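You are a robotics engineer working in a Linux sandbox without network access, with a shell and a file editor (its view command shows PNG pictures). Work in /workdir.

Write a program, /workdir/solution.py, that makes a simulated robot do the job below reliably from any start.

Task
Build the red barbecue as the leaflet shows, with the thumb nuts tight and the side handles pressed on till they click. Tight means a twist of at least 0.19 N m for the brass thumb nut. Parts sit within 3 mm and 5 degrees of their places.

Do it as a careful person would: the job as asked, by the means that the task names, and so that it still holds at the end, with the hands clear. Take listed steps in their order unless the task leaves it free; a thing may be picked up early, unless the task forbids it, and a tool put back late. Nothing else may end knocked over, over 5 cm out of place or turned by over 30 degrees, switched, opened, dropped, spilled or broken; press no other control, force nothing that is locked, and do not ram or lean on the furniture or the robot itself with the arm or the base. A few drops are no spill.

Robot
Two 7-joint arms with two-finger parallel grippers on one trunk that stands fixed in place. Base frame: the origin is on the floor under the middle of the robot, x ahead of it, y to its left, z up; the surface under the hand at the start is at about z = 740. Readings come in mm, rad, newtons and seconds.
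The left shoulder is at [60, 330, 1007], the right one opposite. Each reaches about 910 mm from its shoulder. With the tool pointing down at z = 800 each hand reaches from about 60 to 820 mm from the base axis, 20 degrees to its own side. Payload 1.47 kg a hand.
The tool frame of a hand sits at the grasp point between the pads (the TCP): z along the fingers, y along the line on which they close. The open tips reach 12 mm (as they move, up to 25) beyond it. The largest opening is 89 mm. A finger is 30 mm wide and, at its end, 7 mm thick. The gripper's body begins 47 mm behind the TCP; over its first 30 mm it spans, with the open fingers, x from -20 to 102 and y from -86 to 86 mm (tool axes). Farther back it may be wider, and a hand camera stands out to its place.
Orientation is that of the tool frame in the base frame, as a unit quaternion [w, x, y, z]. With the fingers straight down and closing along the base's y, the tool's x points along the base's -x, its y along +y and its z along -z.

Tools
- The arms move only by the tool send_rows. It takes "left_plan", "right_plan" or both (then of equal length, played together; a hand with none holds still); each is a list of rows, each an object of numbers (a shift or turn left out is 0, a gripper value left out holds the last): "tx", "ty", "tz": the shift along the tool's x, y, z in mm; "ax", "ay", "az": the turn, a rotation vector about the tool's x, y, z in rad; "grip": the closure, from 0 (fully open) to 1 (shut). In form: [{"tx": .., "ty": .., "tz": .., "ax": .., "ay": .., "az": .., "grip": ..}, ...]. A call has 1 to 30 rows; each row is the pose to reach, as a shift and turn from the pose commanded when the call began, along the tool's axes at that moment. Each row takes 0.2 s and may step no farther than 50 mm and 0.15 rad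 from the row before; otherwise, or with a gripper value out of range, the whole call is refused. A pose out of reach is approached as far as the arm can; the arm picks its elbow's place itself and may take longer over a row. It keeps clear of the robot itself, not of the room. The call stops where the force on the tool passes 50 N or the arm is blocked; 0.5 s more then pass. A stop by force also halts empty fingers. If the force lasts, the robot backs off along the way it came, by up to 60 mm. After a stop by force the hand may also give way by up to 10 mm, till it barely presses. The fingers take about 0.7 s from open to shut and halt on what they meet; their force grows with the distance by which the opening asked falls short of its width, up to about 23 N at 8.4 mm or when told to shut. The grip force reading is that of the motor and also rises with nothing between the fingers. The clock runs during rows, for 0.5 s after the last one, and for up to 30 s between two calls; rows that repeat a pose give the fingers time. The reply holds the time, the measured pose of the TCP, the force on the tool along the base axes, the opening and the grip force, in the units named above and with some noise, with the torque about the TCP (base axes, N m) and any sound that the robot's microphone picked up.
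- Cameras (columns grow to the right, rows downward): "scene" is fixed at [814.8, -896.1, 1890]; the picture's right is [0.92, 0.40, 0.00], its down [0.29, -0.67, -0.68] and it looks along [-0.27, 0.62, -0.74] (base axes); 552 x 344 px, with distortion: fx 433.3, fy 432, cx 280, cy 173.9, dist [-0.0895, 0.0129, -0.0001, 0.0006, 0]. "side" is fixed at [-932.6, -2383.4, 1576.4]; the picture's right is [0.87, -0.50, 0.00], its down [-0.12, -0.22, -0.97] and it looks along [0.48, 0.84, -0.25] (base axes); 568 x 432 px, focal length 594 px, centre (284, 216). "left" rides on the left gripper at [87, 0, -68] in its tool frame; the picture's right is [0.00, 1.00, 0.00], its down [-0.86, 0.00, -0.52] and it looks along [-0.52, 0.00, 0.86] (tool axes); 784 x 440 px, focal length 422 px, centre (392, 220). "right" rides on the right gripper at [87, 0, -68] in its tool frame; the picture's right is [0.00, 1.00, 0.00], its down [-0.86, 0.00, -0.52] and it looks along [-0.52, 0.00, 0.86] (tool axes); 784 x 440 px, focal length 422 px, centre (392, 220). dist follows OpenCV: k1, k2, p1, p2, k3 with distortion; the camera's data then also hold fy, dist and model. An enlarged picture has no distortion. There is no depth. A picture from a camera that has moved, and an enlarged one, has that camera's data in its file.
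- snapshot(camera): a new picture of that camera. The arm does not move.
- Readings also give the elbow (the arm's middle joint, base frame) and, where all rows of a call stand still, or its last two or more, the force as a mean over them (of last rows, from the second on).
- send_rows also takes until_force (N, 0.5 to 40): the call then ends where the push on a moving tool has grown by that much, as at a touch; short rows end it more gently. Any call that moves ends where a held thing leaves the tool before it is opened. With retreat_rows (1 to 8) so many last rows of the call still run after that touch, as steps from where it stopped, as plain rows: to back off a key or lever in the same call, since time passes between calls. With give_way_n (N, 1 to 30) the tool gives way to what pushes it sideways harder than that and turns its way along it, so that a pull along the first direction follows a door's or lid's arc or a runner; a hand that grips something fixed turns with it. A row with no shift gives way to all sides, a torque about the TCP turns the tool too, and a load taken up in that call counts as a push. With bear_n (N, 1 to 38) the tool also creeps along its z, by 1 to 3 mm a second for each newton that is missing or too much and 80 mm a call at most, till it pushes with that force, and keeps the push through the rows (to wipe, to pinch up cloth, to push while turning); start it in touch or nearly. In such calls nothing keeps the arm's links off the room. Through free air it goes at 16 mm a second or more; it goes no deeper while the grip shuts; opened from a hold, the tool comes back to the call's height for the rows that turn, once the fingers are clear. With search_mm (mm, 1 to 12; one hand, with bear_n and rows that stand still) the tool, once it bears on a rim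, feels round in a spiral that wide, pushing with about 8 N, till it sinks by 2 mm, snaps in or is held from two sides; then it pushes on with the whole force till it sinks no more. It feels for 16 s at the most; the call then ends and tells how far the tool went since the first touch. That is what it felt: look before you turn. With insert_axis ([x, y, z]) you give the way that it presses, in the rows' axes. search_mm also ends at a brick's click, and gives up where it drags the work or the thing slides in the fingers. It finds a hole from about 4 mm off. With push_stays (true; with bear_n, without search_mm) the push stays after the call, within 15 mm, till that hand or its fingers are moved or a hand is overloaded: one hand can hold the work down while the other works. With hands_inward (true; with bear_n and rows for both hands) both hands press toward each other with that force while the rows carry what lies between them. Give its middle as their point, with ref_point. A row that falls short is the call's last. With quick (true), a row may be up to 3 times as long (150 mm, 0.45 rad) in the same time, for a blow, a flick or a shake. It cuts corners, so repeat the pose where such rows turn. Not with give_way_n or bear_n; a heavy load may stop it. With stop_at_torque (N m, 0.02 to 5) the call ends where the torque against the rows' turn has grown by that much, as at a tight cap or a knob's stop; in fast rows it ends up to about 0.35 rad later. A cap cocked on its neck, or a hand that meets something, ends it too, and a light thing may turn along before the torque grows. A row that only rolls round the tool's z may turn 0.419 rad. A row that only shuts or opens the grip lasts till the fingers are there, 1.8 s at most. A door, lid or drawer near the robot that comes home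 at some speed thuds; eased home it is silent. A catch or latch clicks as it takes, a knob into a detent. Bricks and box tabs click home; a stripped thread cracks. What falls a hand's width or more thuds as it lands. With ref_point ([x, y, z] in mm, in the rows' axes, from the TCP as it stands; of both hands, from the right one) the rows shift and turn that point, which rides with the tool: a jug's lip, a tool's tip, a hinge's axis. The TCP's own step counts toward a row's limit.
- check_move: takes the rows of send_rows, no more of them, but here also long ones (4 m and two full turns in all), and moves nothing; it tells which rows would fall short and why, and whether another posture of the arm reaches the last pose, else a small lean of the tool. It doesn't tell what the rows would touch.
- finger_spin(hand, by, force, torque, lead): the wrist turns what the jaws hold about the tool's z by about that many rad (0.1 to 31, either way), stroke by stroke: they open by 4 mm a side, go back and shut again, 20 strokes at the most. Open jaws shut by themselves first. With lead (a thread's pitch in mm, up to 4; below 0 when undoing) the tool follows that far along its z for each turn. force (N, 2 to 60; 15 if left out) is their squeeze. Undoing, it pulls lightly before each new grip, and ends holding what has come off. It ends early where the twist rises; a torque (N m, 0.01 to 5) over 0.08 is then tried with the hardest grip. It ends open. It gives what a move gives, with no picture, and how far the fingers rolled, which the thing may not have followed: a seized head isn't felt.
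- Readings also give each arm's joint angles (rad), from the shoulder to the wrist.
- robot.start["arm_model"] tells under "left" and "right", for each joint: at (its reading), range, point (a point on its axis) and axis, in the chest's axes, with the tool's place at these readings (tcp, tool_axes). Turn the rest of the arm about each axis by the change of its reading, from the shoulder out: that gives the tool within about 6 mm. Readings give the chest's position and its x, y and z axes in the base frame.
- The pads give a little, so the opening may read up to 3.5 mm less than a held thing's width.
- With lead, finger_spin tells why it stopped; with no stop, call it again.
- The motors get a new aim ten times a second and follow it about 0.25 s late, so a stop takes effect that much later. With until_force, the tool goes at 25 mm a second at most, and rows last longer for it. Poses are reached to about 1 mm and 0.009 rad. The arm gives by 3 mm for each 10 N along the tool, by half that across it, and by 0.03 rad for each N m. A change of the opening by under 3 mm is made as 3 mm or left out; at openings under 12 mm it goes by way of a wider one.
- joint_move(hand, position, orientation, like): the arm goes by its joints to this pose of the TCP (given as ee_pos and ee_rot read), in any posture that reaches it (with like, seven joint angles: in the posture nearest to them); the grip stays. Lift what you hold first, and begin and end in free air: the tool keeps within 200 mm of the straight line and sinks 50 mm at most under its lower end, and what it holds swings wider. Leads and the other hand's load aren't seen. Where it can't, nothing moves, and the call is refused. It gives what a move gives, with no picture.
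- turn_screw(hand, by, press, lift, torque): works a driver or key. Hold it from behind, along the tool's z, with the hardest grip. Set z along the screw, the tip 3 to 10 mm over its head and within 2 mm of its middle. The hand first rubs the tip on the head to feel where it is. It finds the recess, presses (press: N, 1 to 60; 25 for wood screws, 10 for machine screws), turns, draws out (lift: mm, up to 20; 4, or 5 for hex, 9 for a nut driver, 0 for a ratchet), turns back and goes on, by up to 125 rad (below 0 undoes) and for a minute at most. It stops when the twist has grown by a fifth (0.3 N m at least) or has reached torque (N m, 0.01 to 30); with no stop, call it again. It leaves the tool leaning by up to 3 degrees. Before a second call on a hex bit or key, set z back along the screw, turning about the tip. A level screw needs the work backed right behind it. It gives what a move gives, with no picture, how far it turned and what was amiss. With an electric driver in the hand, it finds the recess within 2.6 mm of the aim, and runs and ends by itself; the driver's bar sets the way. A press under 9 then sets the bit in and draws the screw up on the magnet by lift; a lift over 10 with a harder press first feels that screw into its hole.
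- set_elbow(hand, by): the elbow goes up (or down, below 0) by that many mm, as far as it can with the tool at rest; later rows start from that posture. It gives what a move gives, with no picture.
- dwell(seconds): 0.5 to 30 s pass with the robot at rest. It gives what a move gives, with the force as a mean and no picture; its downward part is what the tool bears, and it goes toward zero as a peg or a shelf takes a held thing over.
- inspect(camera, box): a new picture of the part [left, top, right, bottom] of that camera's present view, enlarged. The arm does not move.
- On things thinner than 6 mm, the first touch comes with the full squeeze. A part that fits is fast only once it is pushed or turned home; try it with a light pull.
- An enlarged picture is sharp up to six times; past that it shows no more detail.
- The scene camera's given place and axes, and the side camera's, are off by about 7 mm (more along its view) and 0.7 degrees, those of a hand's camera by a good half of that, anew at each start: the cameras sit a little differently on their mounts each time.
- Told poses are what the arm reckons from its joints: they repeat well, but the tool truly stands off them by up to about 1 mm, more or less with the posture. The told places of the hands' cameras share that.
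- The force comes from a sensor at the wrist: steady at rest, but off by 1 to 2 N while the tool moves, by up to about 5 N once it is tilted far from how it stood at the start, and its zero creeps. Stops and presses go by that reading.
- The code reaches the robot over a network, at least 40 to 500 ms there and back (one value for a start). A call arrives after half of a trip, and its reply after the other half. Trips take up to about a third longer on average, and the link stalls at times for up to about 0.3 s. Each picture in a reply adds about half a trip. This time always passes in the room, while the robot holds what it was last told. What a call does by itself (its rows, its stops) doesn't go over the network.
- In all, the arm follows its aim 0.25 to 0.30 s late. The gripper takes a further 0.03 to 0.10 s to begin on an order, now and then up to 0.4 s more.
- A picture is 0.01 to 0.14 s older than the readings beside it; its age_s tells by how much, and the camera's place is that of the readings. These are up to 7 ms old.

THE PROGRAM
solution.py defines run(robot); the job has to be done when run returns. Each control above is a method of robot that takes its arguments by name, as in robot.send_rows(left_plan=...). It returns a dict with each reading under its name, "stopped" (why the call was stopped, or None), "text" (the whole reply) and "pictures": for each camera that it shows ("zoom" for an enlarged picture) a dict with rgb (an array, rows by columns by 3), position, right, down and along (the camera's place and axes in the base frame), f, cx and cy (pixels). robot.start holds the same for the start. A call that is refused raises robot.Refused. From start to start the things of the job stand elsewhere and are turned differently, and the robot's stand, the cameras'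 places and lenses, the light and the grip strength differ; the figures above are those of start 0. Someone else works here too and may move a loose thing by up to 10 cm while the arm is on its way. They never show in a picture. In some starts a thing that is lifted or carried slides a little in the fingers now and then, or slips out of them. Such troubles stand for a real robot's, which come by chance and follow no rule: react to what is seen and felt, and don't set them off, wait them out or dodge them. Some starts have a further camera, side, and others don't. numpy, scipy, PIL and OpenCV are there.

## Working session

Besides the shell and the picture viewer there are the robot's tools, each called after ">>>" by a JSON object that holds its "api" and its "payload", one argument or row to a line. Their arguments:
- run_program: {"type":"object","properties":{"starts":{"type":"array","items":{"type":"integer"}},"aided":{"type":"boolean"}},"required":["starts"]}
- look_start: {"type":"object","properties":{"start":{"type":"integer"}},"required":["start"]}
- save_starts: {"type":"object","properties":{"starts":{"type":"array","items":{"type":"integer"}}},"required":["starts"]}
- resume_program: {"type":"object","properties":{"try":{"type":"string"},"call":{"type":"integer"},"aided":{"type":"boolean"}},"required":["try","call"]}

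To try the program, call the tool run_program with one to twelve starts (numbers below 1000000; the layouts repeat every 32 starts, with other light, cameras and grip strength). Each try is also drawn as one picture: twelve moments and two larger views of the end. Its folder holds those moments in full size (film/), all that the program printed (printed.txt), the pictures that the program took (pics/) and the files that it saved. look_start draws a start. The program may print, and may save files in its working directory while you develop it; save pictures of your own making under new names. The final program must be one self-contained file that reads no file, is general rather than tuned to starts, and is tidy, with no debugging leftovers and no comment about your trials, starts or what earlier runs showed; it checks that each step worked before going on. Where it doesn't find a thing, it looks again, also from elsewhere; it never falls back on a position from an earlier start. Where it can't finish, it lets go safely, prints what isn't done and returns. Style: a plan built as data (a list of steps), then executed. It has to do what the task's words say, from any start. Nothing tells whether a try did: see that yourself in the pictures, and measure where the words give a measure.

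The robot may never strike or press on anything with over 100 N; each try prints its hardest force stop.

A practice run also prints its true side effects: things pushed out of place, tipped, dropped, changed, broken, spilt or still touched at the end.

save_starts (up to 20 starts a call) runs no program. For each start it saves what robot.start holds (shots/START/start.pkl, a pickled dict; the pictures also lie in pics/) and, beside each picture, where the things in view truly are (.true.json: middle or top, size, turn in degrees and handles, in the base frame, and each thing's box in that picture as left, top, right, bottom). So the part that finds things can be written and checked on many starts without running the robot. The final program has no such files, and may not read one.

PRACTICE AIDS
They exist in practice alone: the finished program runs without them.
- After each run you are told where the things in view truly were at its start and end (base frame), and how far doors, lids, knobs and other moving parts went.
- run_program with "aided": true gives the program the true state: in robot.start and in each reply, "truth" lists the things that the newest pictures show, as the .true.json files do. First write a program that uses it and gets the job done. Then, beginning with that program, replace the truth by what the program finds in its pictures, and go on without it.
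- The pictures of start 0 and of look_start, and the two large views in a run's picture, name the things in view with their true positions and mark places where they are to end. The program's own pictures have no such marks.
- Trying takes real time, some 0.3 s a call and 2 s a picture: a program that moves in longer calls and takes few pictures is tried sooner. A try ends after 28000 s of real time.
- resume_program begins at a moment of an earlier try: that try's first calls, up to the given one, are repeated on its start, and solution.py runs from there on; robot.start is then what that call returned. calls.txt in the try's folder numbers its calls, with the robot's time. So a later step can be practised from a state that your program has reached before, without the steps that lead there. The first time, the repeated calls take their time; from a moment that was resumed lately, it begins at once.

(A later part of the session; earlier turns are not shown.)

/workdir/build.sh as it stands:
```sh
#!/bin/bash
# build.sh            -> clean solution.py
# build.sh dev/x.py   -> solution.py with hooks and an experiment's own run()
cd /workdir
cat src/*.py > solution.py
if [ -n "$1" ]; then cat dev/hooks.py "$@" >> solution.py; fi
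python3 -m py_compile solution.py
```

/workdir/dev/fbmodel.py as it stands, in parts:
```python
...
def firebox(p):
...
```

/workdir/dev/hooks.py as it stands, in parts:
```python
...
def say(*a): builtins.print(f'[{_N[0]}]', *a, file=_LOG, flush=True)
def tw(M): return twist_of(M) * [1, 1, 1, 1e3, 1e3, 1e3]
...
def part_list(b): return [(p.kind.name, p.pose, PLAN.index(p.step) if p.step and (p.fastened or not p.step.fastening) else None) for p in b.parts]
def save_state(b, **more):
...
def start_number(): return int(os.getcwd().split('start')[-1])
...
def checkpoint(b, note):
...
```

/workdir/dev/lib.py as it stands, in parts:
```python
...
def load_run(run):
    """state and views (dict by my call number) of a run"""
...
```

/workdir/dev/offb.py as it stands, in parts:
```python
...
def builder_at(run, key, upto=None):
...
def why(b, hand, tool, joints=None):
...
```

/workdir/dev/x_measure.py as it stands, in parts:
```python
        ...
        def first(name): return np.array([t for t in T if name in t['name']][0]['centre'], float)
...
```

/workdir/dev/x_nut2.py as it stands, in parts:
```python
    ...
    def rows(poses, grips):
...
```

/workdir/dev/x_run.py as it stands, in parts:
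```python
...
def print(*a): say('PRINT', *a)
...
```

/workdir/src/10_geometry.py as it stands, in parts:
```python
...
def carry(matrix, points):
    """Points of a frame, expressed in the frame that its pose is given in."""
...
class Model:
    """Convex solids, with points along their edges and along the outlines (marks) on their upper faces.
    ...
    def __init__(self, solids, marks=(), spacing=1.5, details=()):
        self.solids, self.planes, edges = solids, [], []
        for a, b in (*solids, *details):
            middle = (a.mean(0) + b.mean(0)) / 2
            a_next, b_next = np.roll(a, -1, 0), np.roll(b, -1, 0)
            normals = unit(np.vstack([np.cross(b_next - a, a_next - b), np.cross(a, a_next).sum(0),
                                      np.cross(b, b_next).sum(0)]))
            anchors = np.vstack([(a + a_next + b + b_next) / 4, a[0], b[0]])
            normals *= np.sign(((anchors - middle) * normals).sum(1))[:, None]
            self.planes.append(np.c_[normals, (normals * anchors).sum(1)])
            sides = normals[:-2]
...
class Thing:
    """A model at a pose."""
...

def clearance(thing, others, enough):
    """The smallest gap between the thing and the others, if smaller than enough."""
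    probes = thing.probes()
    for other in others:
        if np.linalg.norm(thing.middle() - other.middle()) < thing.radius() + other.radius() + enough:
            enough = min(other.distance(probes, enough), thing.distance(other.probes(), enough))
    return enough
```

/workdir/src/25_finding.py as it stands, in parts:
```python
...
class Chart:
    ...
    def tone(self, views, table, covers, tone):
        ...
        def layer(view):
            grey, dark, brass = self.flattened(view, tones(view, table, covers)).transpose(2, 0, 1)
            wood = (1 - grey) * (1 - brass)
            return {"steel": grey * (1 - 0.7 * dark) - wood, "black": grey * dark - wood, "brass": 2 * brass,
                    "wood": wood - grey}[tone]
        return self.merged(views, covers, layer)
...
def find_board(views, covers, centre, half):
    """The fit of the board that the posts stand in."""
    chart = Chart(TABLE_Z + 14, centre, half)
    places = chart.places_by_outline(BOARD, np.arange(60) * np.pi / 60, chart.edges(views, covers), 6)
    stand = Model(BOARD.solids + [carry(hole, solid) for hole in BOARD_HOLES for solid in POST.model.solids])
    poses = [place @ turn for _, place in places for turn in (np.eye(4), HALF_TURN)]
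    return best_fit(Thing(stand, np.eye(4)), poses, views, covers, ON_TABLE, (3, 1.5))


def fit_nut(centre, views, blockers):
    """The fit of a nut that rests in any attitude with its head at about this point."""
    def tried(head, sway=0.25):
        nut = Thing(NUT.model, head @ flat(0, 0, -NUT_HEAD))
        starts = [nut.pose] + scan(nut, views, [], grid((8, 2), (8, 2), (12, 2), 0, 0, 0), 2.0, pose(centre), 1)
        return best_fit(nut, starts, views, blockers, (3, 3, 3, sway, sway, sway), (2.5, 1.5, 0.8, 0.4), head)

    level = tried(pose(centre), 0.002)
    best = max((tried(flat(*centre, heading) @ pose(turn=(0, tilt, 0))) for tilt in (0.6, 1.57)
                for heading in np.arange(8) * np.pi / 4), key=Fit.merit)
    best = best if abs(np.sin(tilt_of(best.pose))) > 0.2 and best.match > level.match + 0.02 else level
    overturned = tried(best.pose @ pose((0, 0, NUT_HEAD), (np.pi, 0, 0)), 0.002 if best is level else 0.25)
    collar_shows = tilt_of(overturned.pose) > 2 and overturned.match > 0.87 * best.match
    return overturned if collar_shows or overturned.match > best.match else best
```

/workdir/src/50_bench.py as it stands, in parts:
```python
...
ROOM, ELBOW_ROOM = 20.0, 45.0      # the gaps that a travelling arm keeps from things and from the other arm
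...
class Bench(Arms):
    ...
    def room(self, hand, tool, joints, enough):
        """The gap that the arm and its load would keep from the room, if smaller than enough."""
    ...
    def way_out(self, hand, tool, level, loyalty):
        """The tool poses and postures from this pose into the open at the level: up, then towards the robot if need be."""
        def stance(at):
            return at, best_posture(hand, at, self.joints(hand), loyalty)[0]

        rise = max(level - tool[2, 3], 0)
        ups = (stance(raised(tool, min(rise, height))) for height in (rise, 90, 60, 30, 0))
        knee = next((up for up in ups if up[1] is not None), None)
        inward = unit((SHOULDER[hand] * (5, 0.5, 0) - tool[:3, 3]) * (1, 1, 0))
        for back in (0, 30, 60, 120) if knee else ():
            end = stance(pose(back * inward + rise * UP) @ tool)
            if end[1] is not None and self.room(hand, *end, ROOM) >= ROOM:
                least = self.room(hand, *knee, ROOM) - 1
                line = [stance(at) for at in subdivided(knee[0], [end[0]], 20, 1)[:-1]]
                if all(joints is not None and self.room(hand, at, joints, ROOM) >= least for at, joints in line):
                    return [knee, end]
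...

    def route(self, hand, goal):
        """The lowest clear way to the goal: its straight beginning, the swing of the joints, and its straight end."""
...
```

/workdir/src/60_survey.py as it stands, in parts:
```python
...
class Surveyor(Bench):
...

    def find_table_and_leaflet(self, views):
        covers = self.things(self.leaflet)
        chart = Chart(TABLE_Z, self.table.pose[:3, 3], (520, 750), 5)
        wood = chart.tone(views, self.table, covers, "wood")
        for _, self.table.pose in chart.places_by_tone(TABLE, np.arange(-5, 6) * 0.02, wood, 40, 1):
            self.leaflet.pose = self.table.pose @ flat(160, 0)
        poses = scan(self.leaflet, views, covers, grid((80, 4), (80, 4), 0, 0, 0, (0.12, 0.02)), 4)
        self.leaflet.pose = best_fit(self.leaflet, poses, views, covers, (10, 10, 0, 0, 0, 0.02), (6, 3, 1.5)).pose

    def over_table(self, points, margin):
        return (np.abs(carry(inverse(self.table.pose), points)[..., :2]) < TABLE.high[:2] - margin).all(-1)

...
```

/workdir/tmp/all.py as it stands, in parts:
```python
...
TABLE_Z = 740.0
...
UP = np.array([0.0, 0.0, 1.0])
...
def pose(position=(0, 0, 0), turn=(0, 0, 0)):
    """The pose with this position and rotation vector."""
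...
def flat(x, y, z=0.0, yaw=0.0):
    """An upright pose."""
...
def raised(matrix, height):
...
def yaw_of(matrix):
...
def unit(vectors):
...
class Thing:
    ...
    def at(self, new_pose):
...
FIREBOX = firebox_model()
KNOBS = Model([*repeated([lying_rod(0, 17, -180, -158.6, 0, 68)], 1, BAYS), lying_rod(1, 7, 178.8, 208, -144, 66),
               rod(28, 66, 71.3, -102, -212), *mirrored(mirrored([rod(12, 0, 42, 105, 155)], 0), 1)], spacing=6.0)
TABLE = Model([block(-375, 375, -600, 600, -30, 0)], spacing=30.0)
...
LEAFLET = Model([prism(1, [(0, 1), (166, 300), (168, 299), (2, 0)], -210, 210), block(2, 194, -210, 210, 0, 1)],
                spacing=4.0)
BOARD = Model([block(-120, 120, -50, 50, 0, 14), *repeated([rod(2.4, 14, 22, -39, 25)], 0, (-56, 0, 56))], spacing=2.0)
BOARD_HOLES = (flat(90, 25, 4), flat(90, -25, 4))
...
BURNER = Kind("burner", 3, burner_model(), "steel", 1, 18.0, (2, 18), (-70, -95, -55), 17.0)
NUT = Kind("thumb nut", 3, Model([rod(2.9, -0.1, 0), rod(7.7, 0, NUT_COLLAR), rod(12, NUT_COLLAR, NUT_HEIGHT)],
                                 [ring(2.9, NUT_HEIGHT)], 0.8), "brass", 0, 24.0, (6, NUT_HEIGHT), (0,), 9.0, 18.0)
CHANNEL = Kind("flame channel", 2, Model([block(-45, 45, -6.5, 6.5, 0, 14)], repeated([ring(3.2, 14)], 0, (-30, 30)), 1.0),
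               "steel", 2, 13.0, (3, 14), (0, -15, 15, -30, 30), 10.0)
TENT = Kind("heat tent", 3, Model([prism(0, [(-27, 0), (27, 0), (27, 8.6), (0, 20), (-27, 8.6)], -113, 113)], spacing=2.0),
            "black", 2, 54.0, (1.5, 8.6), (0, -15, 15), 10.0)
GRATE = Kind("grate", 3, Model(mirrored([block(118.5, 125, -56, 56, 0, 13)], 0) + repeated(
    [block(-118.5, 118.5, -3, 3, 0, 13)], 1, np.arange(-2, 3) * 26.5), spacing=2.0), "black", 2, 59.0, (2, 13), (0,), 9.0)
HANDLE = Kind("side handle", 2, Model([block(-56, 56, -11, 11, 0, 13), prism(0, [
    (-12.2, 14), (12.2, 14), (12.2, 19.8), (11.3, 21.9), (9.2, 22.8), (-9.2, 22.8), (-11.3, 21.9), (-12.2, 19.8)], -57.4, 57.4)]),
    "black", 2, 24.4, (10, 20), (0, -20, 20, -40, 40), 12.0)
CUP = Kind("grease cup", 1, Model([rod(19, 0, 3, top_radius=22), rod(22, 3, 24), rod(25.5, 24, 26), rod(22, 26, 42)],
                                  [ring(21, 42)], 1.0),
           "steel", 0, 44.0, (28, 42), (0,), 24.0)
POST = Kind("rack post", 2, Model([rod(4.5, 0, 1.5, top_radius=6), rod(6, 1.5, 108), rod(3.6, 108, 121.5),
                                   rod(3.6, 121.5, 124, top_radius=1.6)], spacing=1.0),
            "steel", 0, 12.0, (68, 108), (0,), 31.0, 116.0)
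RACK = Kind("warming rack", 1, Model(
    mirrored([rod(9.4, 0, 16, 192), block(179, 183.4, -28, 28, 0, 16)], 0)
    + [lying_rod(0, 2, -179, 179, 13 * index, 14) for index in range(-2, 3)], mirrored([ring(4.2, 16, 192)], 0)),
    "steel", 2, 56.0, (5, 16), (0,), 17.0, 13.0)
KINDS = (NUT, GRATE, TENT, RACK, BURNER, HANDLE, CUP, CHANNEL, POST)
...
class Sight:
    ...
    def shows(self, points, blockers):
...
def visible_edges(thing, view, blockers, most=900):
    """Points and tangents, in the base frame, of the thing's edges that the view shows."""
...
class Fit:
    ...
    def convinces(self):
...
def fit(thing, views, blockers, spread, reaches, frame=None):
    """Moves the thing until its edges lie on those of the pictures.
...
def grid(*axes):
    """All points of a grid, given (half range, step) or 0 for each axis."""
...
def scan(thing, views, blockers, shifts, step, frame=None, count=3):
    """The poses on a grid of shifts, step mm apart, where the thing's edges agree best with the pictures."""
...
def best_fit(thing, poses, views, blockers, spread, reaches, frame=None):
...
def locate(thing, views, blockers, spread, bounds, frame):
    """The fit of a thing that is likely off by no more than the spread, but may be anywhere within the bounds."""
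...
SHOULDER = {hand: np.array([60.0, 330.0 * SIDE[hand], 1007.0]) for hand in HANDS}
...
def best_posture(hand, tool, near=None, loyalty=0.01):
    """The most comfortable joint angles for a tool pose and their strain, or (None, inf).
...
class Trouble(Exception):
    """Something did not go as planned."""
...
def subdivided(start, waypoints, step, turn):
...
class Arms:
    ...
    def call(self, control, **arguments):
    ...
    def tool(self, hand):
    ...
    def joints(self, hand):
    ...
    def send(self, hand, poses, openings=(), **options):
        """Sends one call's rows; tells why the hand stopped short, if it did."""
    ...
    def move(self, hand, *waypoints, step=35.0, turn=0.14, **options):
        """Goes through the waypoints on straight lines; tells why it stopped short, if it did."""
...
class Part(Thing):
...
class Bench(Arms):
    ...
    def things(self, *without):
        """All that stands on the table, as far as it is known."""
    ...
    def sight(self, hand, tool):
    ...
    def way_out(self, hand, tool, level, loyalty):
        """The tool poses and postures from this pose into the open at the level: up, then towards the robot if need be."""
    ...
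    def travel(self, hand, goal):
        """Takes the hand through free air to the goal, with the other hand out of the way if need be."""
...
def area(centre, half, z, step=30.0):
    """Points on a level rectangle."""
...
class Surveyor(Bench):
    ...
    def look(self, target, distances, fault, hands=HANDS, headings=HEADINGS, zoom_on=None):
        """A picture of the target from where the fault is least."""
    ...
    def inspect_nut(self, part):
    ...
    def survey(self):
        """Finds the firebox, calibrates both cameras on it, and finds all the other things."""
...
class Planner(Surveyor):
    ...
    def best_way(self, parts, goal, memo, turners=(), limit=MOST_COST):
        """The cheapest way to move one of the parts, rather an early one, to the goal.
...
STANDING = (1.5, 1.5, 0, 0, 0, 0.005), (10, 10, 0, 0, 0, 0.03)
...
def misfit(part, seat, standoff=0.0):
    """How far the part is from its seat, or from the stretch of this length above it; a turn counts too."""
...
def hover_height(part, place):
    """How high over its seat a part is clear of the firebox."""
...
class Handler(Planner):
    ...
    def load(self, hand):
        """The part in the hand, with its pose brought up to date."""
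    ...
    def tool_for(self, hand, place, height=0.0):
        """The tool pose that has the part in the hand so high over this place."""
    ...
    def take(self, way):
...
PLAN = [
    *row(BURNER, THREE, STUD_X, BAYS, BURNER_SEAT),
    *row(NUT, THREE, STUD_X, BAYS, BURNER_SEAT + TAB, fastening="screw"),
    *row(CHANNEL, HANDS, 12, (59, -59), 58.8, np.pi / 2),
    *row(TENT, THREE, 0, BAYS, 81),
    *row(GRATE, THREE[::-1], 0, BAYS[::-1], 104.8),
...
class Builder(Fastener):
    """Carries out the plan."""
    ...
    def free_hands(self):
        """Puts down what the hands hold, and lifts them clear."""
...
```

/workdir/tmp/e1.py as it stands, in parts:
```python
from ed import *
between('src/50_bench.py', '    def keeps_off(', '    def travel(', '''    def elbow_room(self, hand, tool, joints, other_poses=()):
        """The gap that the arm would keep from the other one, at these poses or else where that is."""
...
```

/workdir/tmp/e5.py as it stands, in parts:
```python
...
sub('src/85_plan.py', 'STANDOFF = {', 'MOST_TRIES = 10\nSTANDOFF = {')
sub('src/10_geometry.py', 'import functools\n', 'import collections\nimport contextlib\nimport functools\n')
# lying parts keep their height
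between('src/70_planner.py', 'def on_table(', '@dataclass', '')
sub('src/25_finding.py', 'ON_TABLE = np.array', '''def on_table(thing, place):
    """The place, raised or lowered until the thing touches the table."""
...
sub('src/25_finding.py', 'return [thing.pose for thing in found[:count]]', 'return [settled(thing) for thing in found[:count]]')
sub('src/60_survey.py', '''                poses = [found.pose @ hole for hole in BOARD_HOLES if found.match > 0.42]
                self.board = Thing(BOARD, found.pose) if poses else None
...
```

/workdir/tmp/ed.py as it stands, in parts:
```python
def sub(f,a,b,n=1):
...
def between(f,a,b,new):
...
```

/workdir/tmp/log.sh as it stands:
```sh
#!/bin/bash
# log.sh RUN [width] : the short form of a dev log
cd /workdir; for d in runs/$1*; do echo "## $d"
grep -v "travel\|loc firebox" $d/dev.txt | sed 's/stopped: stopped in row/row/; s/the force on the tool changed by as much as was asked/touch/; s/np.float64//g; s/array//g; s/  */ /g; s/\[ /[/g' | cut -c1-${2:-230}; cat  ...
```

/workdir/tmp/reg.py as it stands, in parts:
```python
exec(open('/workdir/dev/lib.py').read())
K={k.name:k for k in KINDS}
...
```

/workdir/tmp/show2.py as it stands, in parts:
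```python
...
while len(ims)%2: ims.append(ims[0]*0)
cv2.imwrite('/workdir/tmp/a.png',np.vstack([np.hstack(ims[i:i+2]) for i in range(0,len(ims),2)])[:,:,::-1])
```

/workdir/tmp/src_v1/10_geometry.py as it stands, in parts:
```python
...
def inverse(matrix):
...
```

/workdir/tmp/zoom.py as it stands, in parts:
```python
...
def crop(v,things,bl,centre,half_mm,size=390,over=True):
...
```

```bash
cd /workdir && cat tmp/ed.py && cat > tmp/tab2.py <<'E'
exec(open('/workdir/dev/offb.py').read())
for d in sys.argv[1:]:
    run=os.path.basename(d)
    try: S,W=load_run(run); k=min(pickle.load(open(d+'/ck.pkl','rb')))
    except Exception as e: continue
    b=builder_at(run,k); views=[W[n] for n in S['ns'] if n<=k]; old=b.table.pose; b.parts=[]; b.board=None; t0=time.time()
    covers=b.things()
    b.table.pose=flat(*b.firebox.pose[:2,3],TABLE_Z)
    poses=scan(b.table,views,covers,grid((100,4),(100,4),0,0,0,(0.06,0.01)),4,count=4)
    fits=[fit(b.table.at(p),views,covers,(5,5,0,0,0,0.01),(6,3,1.5)) for p in poses]
    print(run,'old',old[:2,3].round(),' '.join('%s %.3f %.2f/%.2f;'%(f.pose[:2,3].round(),yaw_of(f.pose),f.match,f.weakest) for f in fits[:3]),'%.1fs'%(time.time()-t0),flush=True)
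E
python3 tmp/tab2.py runs/035* runs/033_start1{64,68,69,71,73,74,75,76,78}
```

```text
def sub(f,a,b,n=1):
    f='/workdir/'+f; s=open(f).read(); assert a in s,(f,a); open(f,'w').write(s.replace(a,b) if n==0 else s.replace(a,b,n))
def between(f,a,b,new):
    f='/workdir/'+f; s=open(f).read(); i=s.index(a); j=s.index(b,i+1) if b else len(s); open(f,'w').write(s[:i]+new+s[j:])
035_start170 old [543. 171.] [560. 173.] -0.001 0.72/0.67; [538. 173.] -0.000 0.51/0.42; [560. 219.] -0.001 0.60/0.25; 2.8s
035_start204 old [541.  75.] [557.  73.] 0.001 0.73/0.71; [557. 109.] 0.001 0.52/0.11; [575.  73.] 0.000 0.39/0.22; 2.8s
035_start209 old [539. 122.] [558. 123.] 0.002 0.67/0.68; [558. 154.] 0.003 0.50/0.14; [558. 123.] 0.003 0.66/0.67; 2.8s
035_start211 old [660. -28.] [658. -26.] -0.001 0.76/0.71; [658.  19.] -0.000 0.54/0.13; [658.   0.] -0.000 0.56/0.10; 3.0s
035_start212 old [549. 222.] [559. 224.] -0.001 0.71/0.69; [537. 224.] 0.001 0.47/0.35; [559. 278.] -0.001 0.50/0.14; 2.7s
035_start213 old [657.  71.] [658.  73.] -0.001 0.70/0.68; [673.  73.] 0.000 0.46/0.27; [682.  73.] -0.003 0.38/0.18; 2.9s
035_start214 old [539.  21.] [608.  23.] 0.001 0.63/0.64; [536.  23.] 0.002 0.48/0.41; [608. -14.] 0.001 0.40/0.09; 2.9s
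035_start215 old [541.  23.] [559.  23.] -0.000 0.61/0.58; [537.  23.] -0.000 0.48/0.42; [559.  53.] -0.000 0.42/0.14; 3.0s
035_start216 old [543.  24.] [559.  22.] -0.001 0.73/0.66; [537.  22.] -0.001 0.54/0.45; [559.  41.] -0.001 0.56/0.17; 2.5s
035_start217 old [542. 124.] [559. 123.] 0.001 0.75/0.72; [537. 123.] 0.002 0.62/0.51; [559. 123.] 0.001 0.75/0.72; 2.8s
033_start164 old [608.  75.] [610.  74.] 0.000 0.73/0.69; [537.  74.] 0.000 0.56/0.47; [615.  74.] -0.001 0.42/0.25; 3.2s
033_start168 old [540. -29.] [609. -28.] -0.001 0.61/0.62; [536. -28.] -0.001 0.42/0.29; [624. -28.] -0.001 0.31/0.15; 3.3s
033_start169 old [543. 124.] [609. 123.] 0.001 0.70/0.70; [625. 124.] 0.002 0.36/0.17; [537. 123.] 0.001 0.46/0.31; 3.3s
033_start171 old [540.  71.] [558.  73.] 0.000 0.74/0.72; [536.  73.] 0.001 0.54/0.42; [558. 127.] -0.000 0.48/0.14; 3.3s
033_start173 old [539. 125.] [559. 125.] 0.001 0.67/0.63; [536. 125.] 0.002 0.52/0.46; [558. 164.] 0.001 0.45/0.11; 3.2s
033_start174 old [542. 174.] [558. 174.] -0.001 0.57/0.57; [536. 175.] -0.001 0.43/0.33; [558. 203.] -0.002 0.40/0.12; 2.7s
033_start175 old [540.  76.] [558.  75.] 0.001 0.54/0.54; [536.  75.] 0.001 0.40/0.29; [558. 123.] 0.000 0.36/0.18; 3.2s
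033_start176 old [541. 123.] [559. 123.] 0.000 0.71/0.65; [537. 123.] 0.002 0.50/0.41; [559. 123.] 0.000 0.71/0.65; 3.0s
033_start178 old [610. 125.] [610. 124.] 0.000 0.70/0.68; [610. 154.] 0.000 0.48/0.09; [610. 182.] 0.000 0.47/0.11; 2.8s
```

```bash
cd /workdir/tmp && python3 - <<'E'
from ed import *
between('src/60_survey.py',"    def find_table_and_leaflet","    def over_table",'''    def find_table_and_leaflet(self, views):
        covers = self.things(self.leaflet)
        poses = scan(self.table, views, covers, grid((120, 4), (120, 4), 0, 0, 0, (0.06, 0.01)), 4, count=4)
        found = best_fit(self.table, poses, views, covers, (5, 5, 0, 0, 0, 0.01), (6, 3, 1.5))
        if not found.convinces():
            raise Trouble("the edges of the table aren't to be seen")
        self.table.pose, self.leaflet.pose = found.pose, found.pose @ flat(160, 0)
        poses = scan(self.leaflet, views, covers, grid((80, 4), (80, 4), 0, 0, 0, (0.12, 0.02)), 4)
        self.leaflet.pose = best_fit(self.leaflet, poses, views, covers, (10, 10, 0, 0, 0, 0.02), (6, 3, 1.5)).pose

''')
sub('src/25_finding.py','''            return {"steel": grey * (1 - 0.7 * dark) - wood, "black": grey * dark - wood, "brass": 2 * brass,
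                    "wood": wood - grey}[tone]''','''            return {"steel": grey * (1 - 0.7 * dark) - wood, "black": grey * dark - wood, "brass": 2 * brass}[tone]''')
E
cd /workdir; cat > tmp/d204.py <<'E'
exec(open('/workdir/dev/offb.py').read())
b=builder_at('035_start204',244); h='right'
print(b.aim[h].round(2), b.joints(h), tw(inverse(b.aim[h])@b.tool(h)))
for dz in (0,30,60,90):
    print(dz,best_posture(h,raised(b.aim[h],dz),b.joints(h),1.0), best_posture(h,raised(b.aim[h],dz)))
for level in (874,904,934,964,1000): 
    o=b.way_out(h,b.aim[h],level,1.0); print(level,o and [x[0][:3,3] for x in o])
print(why(b,h,b.aim[h],b.joints(h)))
E
python3 tmp/d204.py
```

```text
[[ -1.     0.01   0.   638.35]
 [  0.01   1.     0.    87.87]
 [  0.     0.    -1.   874.63]
 [  0.     0.     0.     1.  ]] [ 0.59  1.16  0.12  0.51 -0.11  1.48 -2.48] [ 0.74 -0.59  0.03  4.01  1.97 -6.48]
0 (None, inf) (None, inf)
30 (None, inf) (None, inf)
60 (None, inf) (None, inf)
90 (None, inf) (None, inf)
874 None
904 None
934 None
964 None
1000 None
('strain 0.00', [('firebox', 20)], 'limb', [], 'off', 153)
```

```bash
cd /workdir/tmp && python3 - <<'E'
from ed import *
between('src/50_bench.py',"        knee = next((up for up in ups","    def route(",'''        knee = next((up for up in ups if up[1] is not None), (tool, self.joints(hand)))
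        inward = unit((SHOULDER[hand] * (5, 0.5, 0) - tool[:3, 3]) * (1, 1, 0))
        for back in (0, 30, 60, 120):
            end = stance(pose(back * inward + rise * UP) @ tool)
            if end[1] is not None and self.room(hand, *end, ROOM) >= ROOM:
                least = self.room(hand, *knee, ROOM) - 1
                line = [stance(at) for at in subdivided(knee[0], [end[0]], 20, 1)[:-1]]
                if all(self.room(hand, at, knee[1] if joints is None else joints, ROOM) >= least for at, joints in line):
                    return [knee, end]
        return None

''')
E
cd /workdir; python3 tmp/d204.py | tail -6; python3 - <<'E'
import pickle,glob,numpy as np
for d in sorted(glob.glob('/workdir/runs/035*'))+glob.glob('/workdir/runs/032_start135'):
    T=pickle.load(open(d+'/state.pkl','rb'))['trace']
    for i,(n,c,k,r) in enumerate(T):
        if 'left the tool' in str(r.get('stopped')):
            h='left' if 'left hand' in r['stopped'] else 'right'
            j=max(j for j in range(i) if T[j][2].get('until_force')==18)
            p0=np.array(T[j-1][3].get(h+'_ee_pos',[0,0,0])); print(d[-3:],n,c,'moved',(np.array(r[h+'_ee_pos'])-p0).round(),'dt %.1f'%(r['time']-T[j-1][3].get('time',0)),'w',T[j][3][h+'_gripper_width'],r.get('heard'))
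E
```

```text
874 [array([638.35,  87.87, 874.63]), array([614.32,  69.91, 874.63])]
904 [array([638.35,  87.87, 874.63]), array([614.32,  69.91, 904.  ])]
934 [array([638.35,  87.87, 874.63]), array([614.32,  69.91, 934.  ])]
964 [array([638.35,  87.87, 874.63]), array([614.32,  69.91, 964.  ])]
1000 [array([638.35,  87.87, 874.63]), array([ 590.29,   51.96, 1000.  ])]
('strain 0.00', [('firebox', 20)], 'limb', [], 'off', 153)
170 222 send_rows moved [  0.  -1. 111.] dt 3.4 w 24.9 None
170 245 send_rows moved [ -0.  -0. 140.] dt 3.7 w 24.9 None
212 390 joint_move moved [ 55.  31. 134.] dt 4.7 w 12.8 thud
212 547 send_rows moved [-0.  0. 80.] dt 3.2 w 54.0 None
212 828 send_rows moved [  0.  -0. 142.] dt 3.5 w 54.0 None
213 82 joint_move moved [123. 156. 145.] dt 5.8 w 18.8 None
215 336 send_rows moved [ 1.  3. 87.] dt 7.4 w 24.9 None
216 509 send_rows moved [  1.   0. 140.] dt 4.3 w 59.2 thud
135 113 send_rows moved [-0.  0. 82.] dt 2.9 w 18.7 None
135 443 send_rows moved [ -0.  -1. 169.] dt 4.0 w 54.0 thud
135 459 send_rows moved [ -0.   0. 142.] dt 3.3 w 54.0 None
135 799 send_rows moved [-248.  -58. -388.] dt 44.9 w 0.0 None
135 874 joint_move moved [435.  75. 217.] dt 10.5 w 56.2 None
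```

```bash
cd /workdir/tmp && python3 - <<'E'
from ed import *
sub('src/10_geometry.py',"        self.solids, self.planes, edges = solids, [], []\n","        self.solids, self.marks, self.details, self.planes, edges = solids, marks, details, [], []\n")
sub('src/10_geometry.py','''def clearance(thing, others, enough):''','''def joined(first, *others):
    """The things as one, with the pose of the first."""
    def shapes(name):
        return [carry(inverse(first.pose) @ thing.pose, shape)
                for thing in (first, *others) for shape in getattr(thing.model, name)]

    return Thing(Model(shapes("solids"), shapes("marks"), 2.0, shapes("details")), first.pose)


def clearance(thing, others, enough):''')
sub('src/25_finding.py','''    stand = Model(BOARD.solids + [carry(hole, solid) for hole in BOARD_HOLES for solid in POST.model.solids])
''','''    stand = joined(Thing(BOARD, np.eye(4)), *(Thing(POST.model, hole) for hole in BOARD_HOLES))
''')
sub('src/25_finding.py',"best_fit(Thing(stand, np.eye(4)), poses,","best_fit(stand, poses,")
E
cd /workdir; cat > tmp/reg2.py <<'E'
exec(open('/workdir/dev/lib.py').read())
K={k.name:k for k in KINDS}
for run in sys.argv[1:]:
    S,W=load_run(run); TR={n:r for n,c,k,r in S['trace']}; rows=[]; t0=time.time(); tj=0
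    FF=[f for f in S['fits'] if not f['kind']][:64]; F0=FF[0]['start']
    for f in FF[::2]:
        fb=Thing(FIREBOX,f['start']); parts=[Part(K[n].model,T,K[n]) for n,T in f['blockers'] if n!='firebox']
        cur=S['fits'][min([i for i,g in enumerate(S['fits']) if g is f][0]+1,len(S['fits'])-1)]
        seated=[p for p in parts if not np.allclose(p.pose[:3,3],cur['start'][:3,3],atol=6) and min(misfit(p,fb.pose@s.seat) for s in PLAN if s.kind is p.kind)<4]
        t1=time.time(); A=joined(fb,*seated); tj+=time.time()-t1
        bl=[p for p in parts if p not in seated]+[Thing(LEAFLET,S['leaflet']),Thing(KNOBS,F0)]; line=''; res=[]
        for n,c in zip(f['ns'],f['cams']):
            v=W[n]; v.camera=c
            r=locate(A,[v],bl,*STANDING,A.pose); r2=fit(A.at(r.pose),[v],bl,(1,1,1,.003,.003,.003),(1.5,.8,.4),v.camera); res.append((r,r2))
            line+=' | %d%s n%d %.2f>%.2f %s'%(n,v.hand[0],len(visible_edges(A,v,bl)[0]),r.match,r2.match,(carry(r2.pose,cur['pose'][:3,3]@np.eye(3)*0+carry(inverse(F0),cur['pose'][:3,3]))-cur['pose'][:3,3]).round(1))
        rows.append((min(r[1].match for r in res),line.replace('  ',' ').replace('[ ','[')))
    print(run,'%.2f s each, join %.2f'%((time.time()-t0)/len(rows),tj/len(rows)),' '.join('%d'%(100*r[0]) for r in rows))
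    for r in rows[-12:] if len(sys.argv)==2 else sorted(rows)[:3]: print(r[1])
E
(python3 tmp/reg2.py 035_start215 > /tmp/r1.txt &  python3 tmp/reg2.py 035_start212 > /tmp/r2.txt; wait); cat /tmp/r1.txt /tmp/r2.txt
```

```text
035_start215 0.72 s each, join 0.06 65 66 60 64 62 60 62 65 66 13
 | 63l n923 0.62>0.65 [0.8 -0.3 -0.5] | 65r n787 0.70>0.71 [0.7 -0.4 0.4]
 | 73l n704 0.65>0.67 [0.6 -0.2 -0.5] | 74r n793 0.71>0.72 [0.8 -0.5 0.2]
 | 91r n960 0.70>0.71 [-0. -1.4 0.2] | 92l n842 0.57>0.60 [-0.  1.3 -0.7]
 | 109r n755 0.65>0.72 [-0.6 -1.6 -0. ] | 110l n801 0.55>0.64 [-0.3 1.5 -0.8]
 | 118r n850 0.68>0.73 [-0.5 -1.6 -0.2] | 119l n812 0.53>0.62 [-0.4 1.6 -0.9]
 | 145l n605 0.57>0.61 [0.8 -0.2 -0.5] | 146r n888 0.76>0.77 [2.1 -1.5 -0.2]
 | 205r n886 0.61>0.63 [0.2 -2. -0.2] | 206l n1039 0.66>0.67 [-1.  0.9 -0.1]
 | 249r n791 0.58>0.65 [0.9 -3.1 -0.3] | 250l n1137 0.66>0.66 [-0.6 -0.3 -0.2]
 | 275r n730 0.66>0.69 [0.2 -3.1 -0.7] | 276l n1099 0.60>0.66 [-1.5 0.3 -1.2]
 | 334r n959 0.12>0.14 [3. -0.  0.9] | 335l n1071 0.22>0.24 [1.8 2.7 -0. ]
035_start212 0.72 s each, join 0.07 61 62 63 55 61 63 60 50 53 64 57 56 53 52 56 55 64 54 58 56 56 55 63 64 63 61 54 62 60 65 66 54
 | 633r n306 0.71>0.69 [-0.2 -1.  0. ] | 634l n724 0.50>0.56 [1.  0.6 -0.7]
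 | 718l n370 0.63>0.64 [0.4 -0.9 0.2] | 720r n630 0.51>0.56 [-0.2 -1.4 0.4]
 | 731l n284 0.65>0.65 [0.4 -0.9 -0.1] | 732r n684 0.61>0.63 [-0.4 -1.2 0.2]
 | 745l n277 0.64>0.65 [0.4 -0.9 0.1] | 746r n679 0.63>0.65 [-0.4 -1.2 0.2]
 | 906l n428 0.58>0.64 [-0.1 -0.  0.4] | 907r n657 0.65>0.65 [-0.5 -0.8 0.3]
 | 920l n436 0.55>0.62 [-0.5 -0.3 0.6] | 921r n629 0.65>0.66 [-0.5 -0.8 0.2]
 | 1015l n463 0.56>0.59 [0.5 -0.9 -0.1] | 1017r n624 0.55>0.55 [-0.3 -1.  0.4]
 | 1028l n360 0.60>0.62 [0.5 -1. -0.1] | 1029r n634 0.64>0.66 [-0.5 -0.7 0.3]
 | 1042l n357 0.59>0.61 [0.5 -1.2 0. ] | 1043r n647 0.63>0.65 [-0.5 -0.8 0.4]
 | 1132l n314 0.65>0.65 [0.6 -1.3 0.1] | 1133r n631 0.65>0.66 [-0.4 -0.8 0.2]
 | 1146l n321 0.64>0.66 [0.3 -1.  0.1] | 1147r n599 0.65>0.67 [-0.4 -0.7 0.2]
 | 1239l n361 0.65>0.66 [0.2 -0.7 0.2] | 1241r n637 0.53>0.55 [-0.6 -1.  0.5]
```

```bash
cd /workdir; grep -h "took" runs/035*/dev.txt | sed 's/\[ */[/g; s/  */ /g' | awk '{gsub(/[\[\]]/,""); w=int($8+0.5); f=sqrt($4*$4+$5*$5+$6*$6); if(f>m[w])m[w]=f; n[w]++} END{for(w in m)print w, n[w], m[w]}' | sort -n; cat > tmp/crop.py <<'E'
exec(open('/workdir/dev/lib.py').read())
# crop.py RUN:n:x0,y0,x1,y1[:scale] ...
ims=[];R={}
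for a in sys.argv[1:]:
    run,n,*rest=a.split(':')
    if run not in R: R[run]=load_run(run)
    im=R[run][1][int(n)].rgb
    if rest: x0,y0,x1,y1=map(int,rest[0].split(',')); im=im[y0:y1,x0:x1]
    s=min(520/im.shape[1],400/im.shape[0]); im=cv2.resize(im,None,fx=s,fy=s,interpolation=cv2.INTER_CUBIC); t=np.zeros((400,520,3),np.uint8); t[:im.shape[0],:im.shape[1]]=im; cv2.putText(t,n,(5,20),0,.7,(255,255,0),2); ims.append(t)
while len(ims)%3: ims.append(ims[0]*0)
cv2.imwrite('/workdir/tmp/a.png',np.vstack([np.hstack(ims[i:i+3]) for i in range(0,len(ims),3)])[:,:,::-1])
E
```

```text
12 10 2.66458
13 14 1.67631
19 30 2.21811
24 24 1.97484
25 19 11.9306
43 2 1.39642
44 3 1.87883
54 26 2.96816
56 5 2.8178
59 17 8.70287
```

```bash
cd /workdir; grep -H "took" runs/035*/dev.txt | grep "w 5[89]\|w 60" | cut -c10-90; tmp/log.sh 035_start209 200 | sed -n '/STEP 12/,/STEP 13/p' | head -30; python3 tmp/show2.py 035_start209:503 035_start209:504
```

```text
start170/dev.txt:[510] took F [ 0.1  0.3 -7.9] w 59.3
start170/dev.txt:[533] took F [ 0.1  0.3 -7.9] w 59.3
start170/dev.txt:[557] took F [ 0.2  0.2 -7.9] w 59.3
start209/dev.txt:[476] took F [-0.1  0.  -8.5] w 59.2
start209/dev.txt:[499] took F [-0.2  0.1 -8.7] w 59.2
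start209/dev.txt:[531] took F [ 0.2  0.  -8.6] w 59.2
start209/dev.txt:[556] took F [ 0.   0.  -8.6] w 59.2
start211/dev.txt:[486] took F [-0.2 -0.1 -8.4] w 59.2
start211/dev.txt:[510] took F [-0.5 -0.2 -8.2] w 59.2
start211/dev.txt:[534] took F [-0.8 -0.2 -8.1] w 59.2
start216/dev.txt:[461] took F [ 0.7 -0.5 -8. ] w 59.2
start216/dev.txt:[484] took F [ 0.9 -0.6 -8.2] w 59.2
start216/dev.txt:[508] took F [ 0.8 -0.4 -8. ] w 59.2
start216/dev.txt:[527] took F [ 1.  -0.1 -8.1] w 59.2
start217/dev.txt:[445] took F [-0.4  0.1 -8.2] w 59.2
start217/dev.txt:[468] took F [-0.4  0.  -7.9] w 59.2
start217/dev.txt:[492] took F [-0.4  0.3 -8.1] w 59.2
[489] === STEP 12 middle grate t 1316 cpu 104 real 1447
[489] WAY left cost 0.03 lean 0.00 from [577. 518. 740.] to [525. 153. 845.] direct
[495] loc grate [495] 0.72/0.59 moved [1.5 0.1 0.4 -1.4 2.1 -1. ]
[499] took F [-0.2 0.1 -8.7] w 59.2
[504] loc grate [503, 504] 0.48/0.22 moved [1.5 0.4 0.6 -3.2 2.9 -1.7]
[504] === TROUBLE the grate isn't where it should be t 1340 cpu 106 real 1470
[504] PRINT Trying again, because the grate isn't where it should be.
[521] review lost []
[521] missing []
[521] === STEP 12 middle grate t 1377 cpu 107 real 1505
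[521] WAY left cost 0.38 lean 0.00 from [225. -173. 740.] to [524. 153. 845.] direct
[521] REFUSED joint_move was refused: it found no way there; nothing moved
[527] loc grate [527] 0.72/0.37 moved [-0.5 1.2 0.4 1.2 0.6 -3.1]
[531] took F [0.2 0. -8.6] w 59.2
[537] loc grate [535, 537] 0.51/0.52 moved [1.7 0.3 0.5 1.5 1.5 -2.1]
[542] loc grate [541, 542] 0.59/0.49 moved [0.2 -0. -0.1 -5.1 0.9 -2.4]
[542] misfit 1.3 [0.1 0.2 -0.8 -3.7 3.6 -3. ]
[546] loc grate [545, 546] 0.61/0.43 moved [0.2 0.4 -0.8 2.1 1.7 -2. ]
[546] misfit 1.1 [0.2 0.4 -0.8 2.1 1.7 -2. ]
[546] === STEP 13 left grate t 1420 cpu 111 real 1555
```

```bash
cd /workdir; cat > dev/x_drop.py <<'E'

# dev experiment: pictures of parts that have been let fall on their way
def run(robot):
    b = Builder(robot); s = start_number(); rng = np.random.default_rng(s); drops = []
    try:
        b.survey(); checkpoint(b, 'SURVEYED')
        order = [BURNER, CHANNEL, HANDLE, TENT, POST, CUP, GRATE, RACK, NUT, CHANNEL, HANDLE, BURNER]
        for k in range(8):
            kind = order[(s * 5 + k) % len(order)]
            try:
                step = rng.choice([t for t in PLAN if t.kind is kind]); goal = b.firebox.pose @ step.seat
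                parts = [p for p in b.parts if p.kind is kind]
                if not parts: continue
                if kind is NUT: b.inspect_nut(parts[0]); parts = parts[:1]
                way = b.best_way(parts, goal, {})
                if not way.part: way = b.best_way(parts, parts[0].pose, {}, limit=3)
                if not way.part: continue
                b.way = way; hand = way.hand; b.take(way); part = way.part
                a = b.aim[hand]; top = b.tool_for(hand, way.end, hover_height(part, way.end)); a = raised(a, max(top[2, 3] - a[2, 3], 0))
                share = rng.uniform(0.05, 0.9); at = between(a, top, share); d = unit((top - a)[:3, 3] + 1e-3)
                if rng.random() < 0.4: at = raised(at, 15) @ pose(turn=(rng.choice([-0.7, 0.7]), 0, 0))
                b.travel(hand, at)
                b.send(hand, [pose(d * 30 * i) @ at for i in (1, 2, 3)], [0, kind.width + 20, kind.width + 20])
                del b.held[hand]; b.parts.remove(part); spot = (at @ inverse(way.hold) @ pose((kind.model.low + kind.model.high) / 2))[:3, 3]
                b.move(hand, raised(b.aim[hand], 60))
                b.call("send_rows", left_plan=[{"grip": 1.0}], right_plan=[{"grip": 1.0}])
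                points = carry(b.table.pose, area((0, 0), TABLE.high[:2] - 10, 10, 40)); points = points[np.linalg.norm((points - spot)[:, :2], axis=1) < 220]
                points[(np.abs(carry(inverse(b.firebox.pose), points)[:, :2]) < (170, 200)).all(1), 2] = TABLE_Z + 115
                fb, b.firebox = b.firebox, None; keep = b.parts; n0 = _N[0]
                things = b.things; b.firebox = fb
                blockers = [fb, b.leaflet]; views = []
                lack = np.full(len(points), 2.4)
                for _ in range(5):
                    def worth(sight): return sight.shows(points, blockers) * unit(sight.camera[:3, 3] - points)[:, 2] ** 2
                    def fault(sight):
                        ray = unit(sight.camera[:3, 3] - target)
                        return 6 * (1 - worth(sight) @ lack / lack.sum()) + 2 * sum(max(0, 0.5 - np.linalg.norm(ray - unit(v.camera[:3, 3] - target))) for v in views)
                    target = (points * lack[:, None] ** 2).sum(0) / (lack ** 2).sum()
                    views.append(b.look(target, (400,), fault)); lack = (lack - worth(views[-1])).clip(0.05)
                drops.append(dict(kind=kind.name, spot=spot, ns=[v.n for v in views], parts=part_list(b), start=way.start)); say('DROP', kind.name, spot.round(), [v.n for v in views])
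            except Trouble as e:
                say('TROUBLE', kind.name, e)
                with contextlib.suppress(Trouble): b.free_hands()
                b.held.clear()
            save_state(b, drops=drops)
    except Exception: say(traceback.format_exc())
    save_state(b, drops=drops)
E
./build.sh dev/x_drop.py
```

```text
(no output)
```

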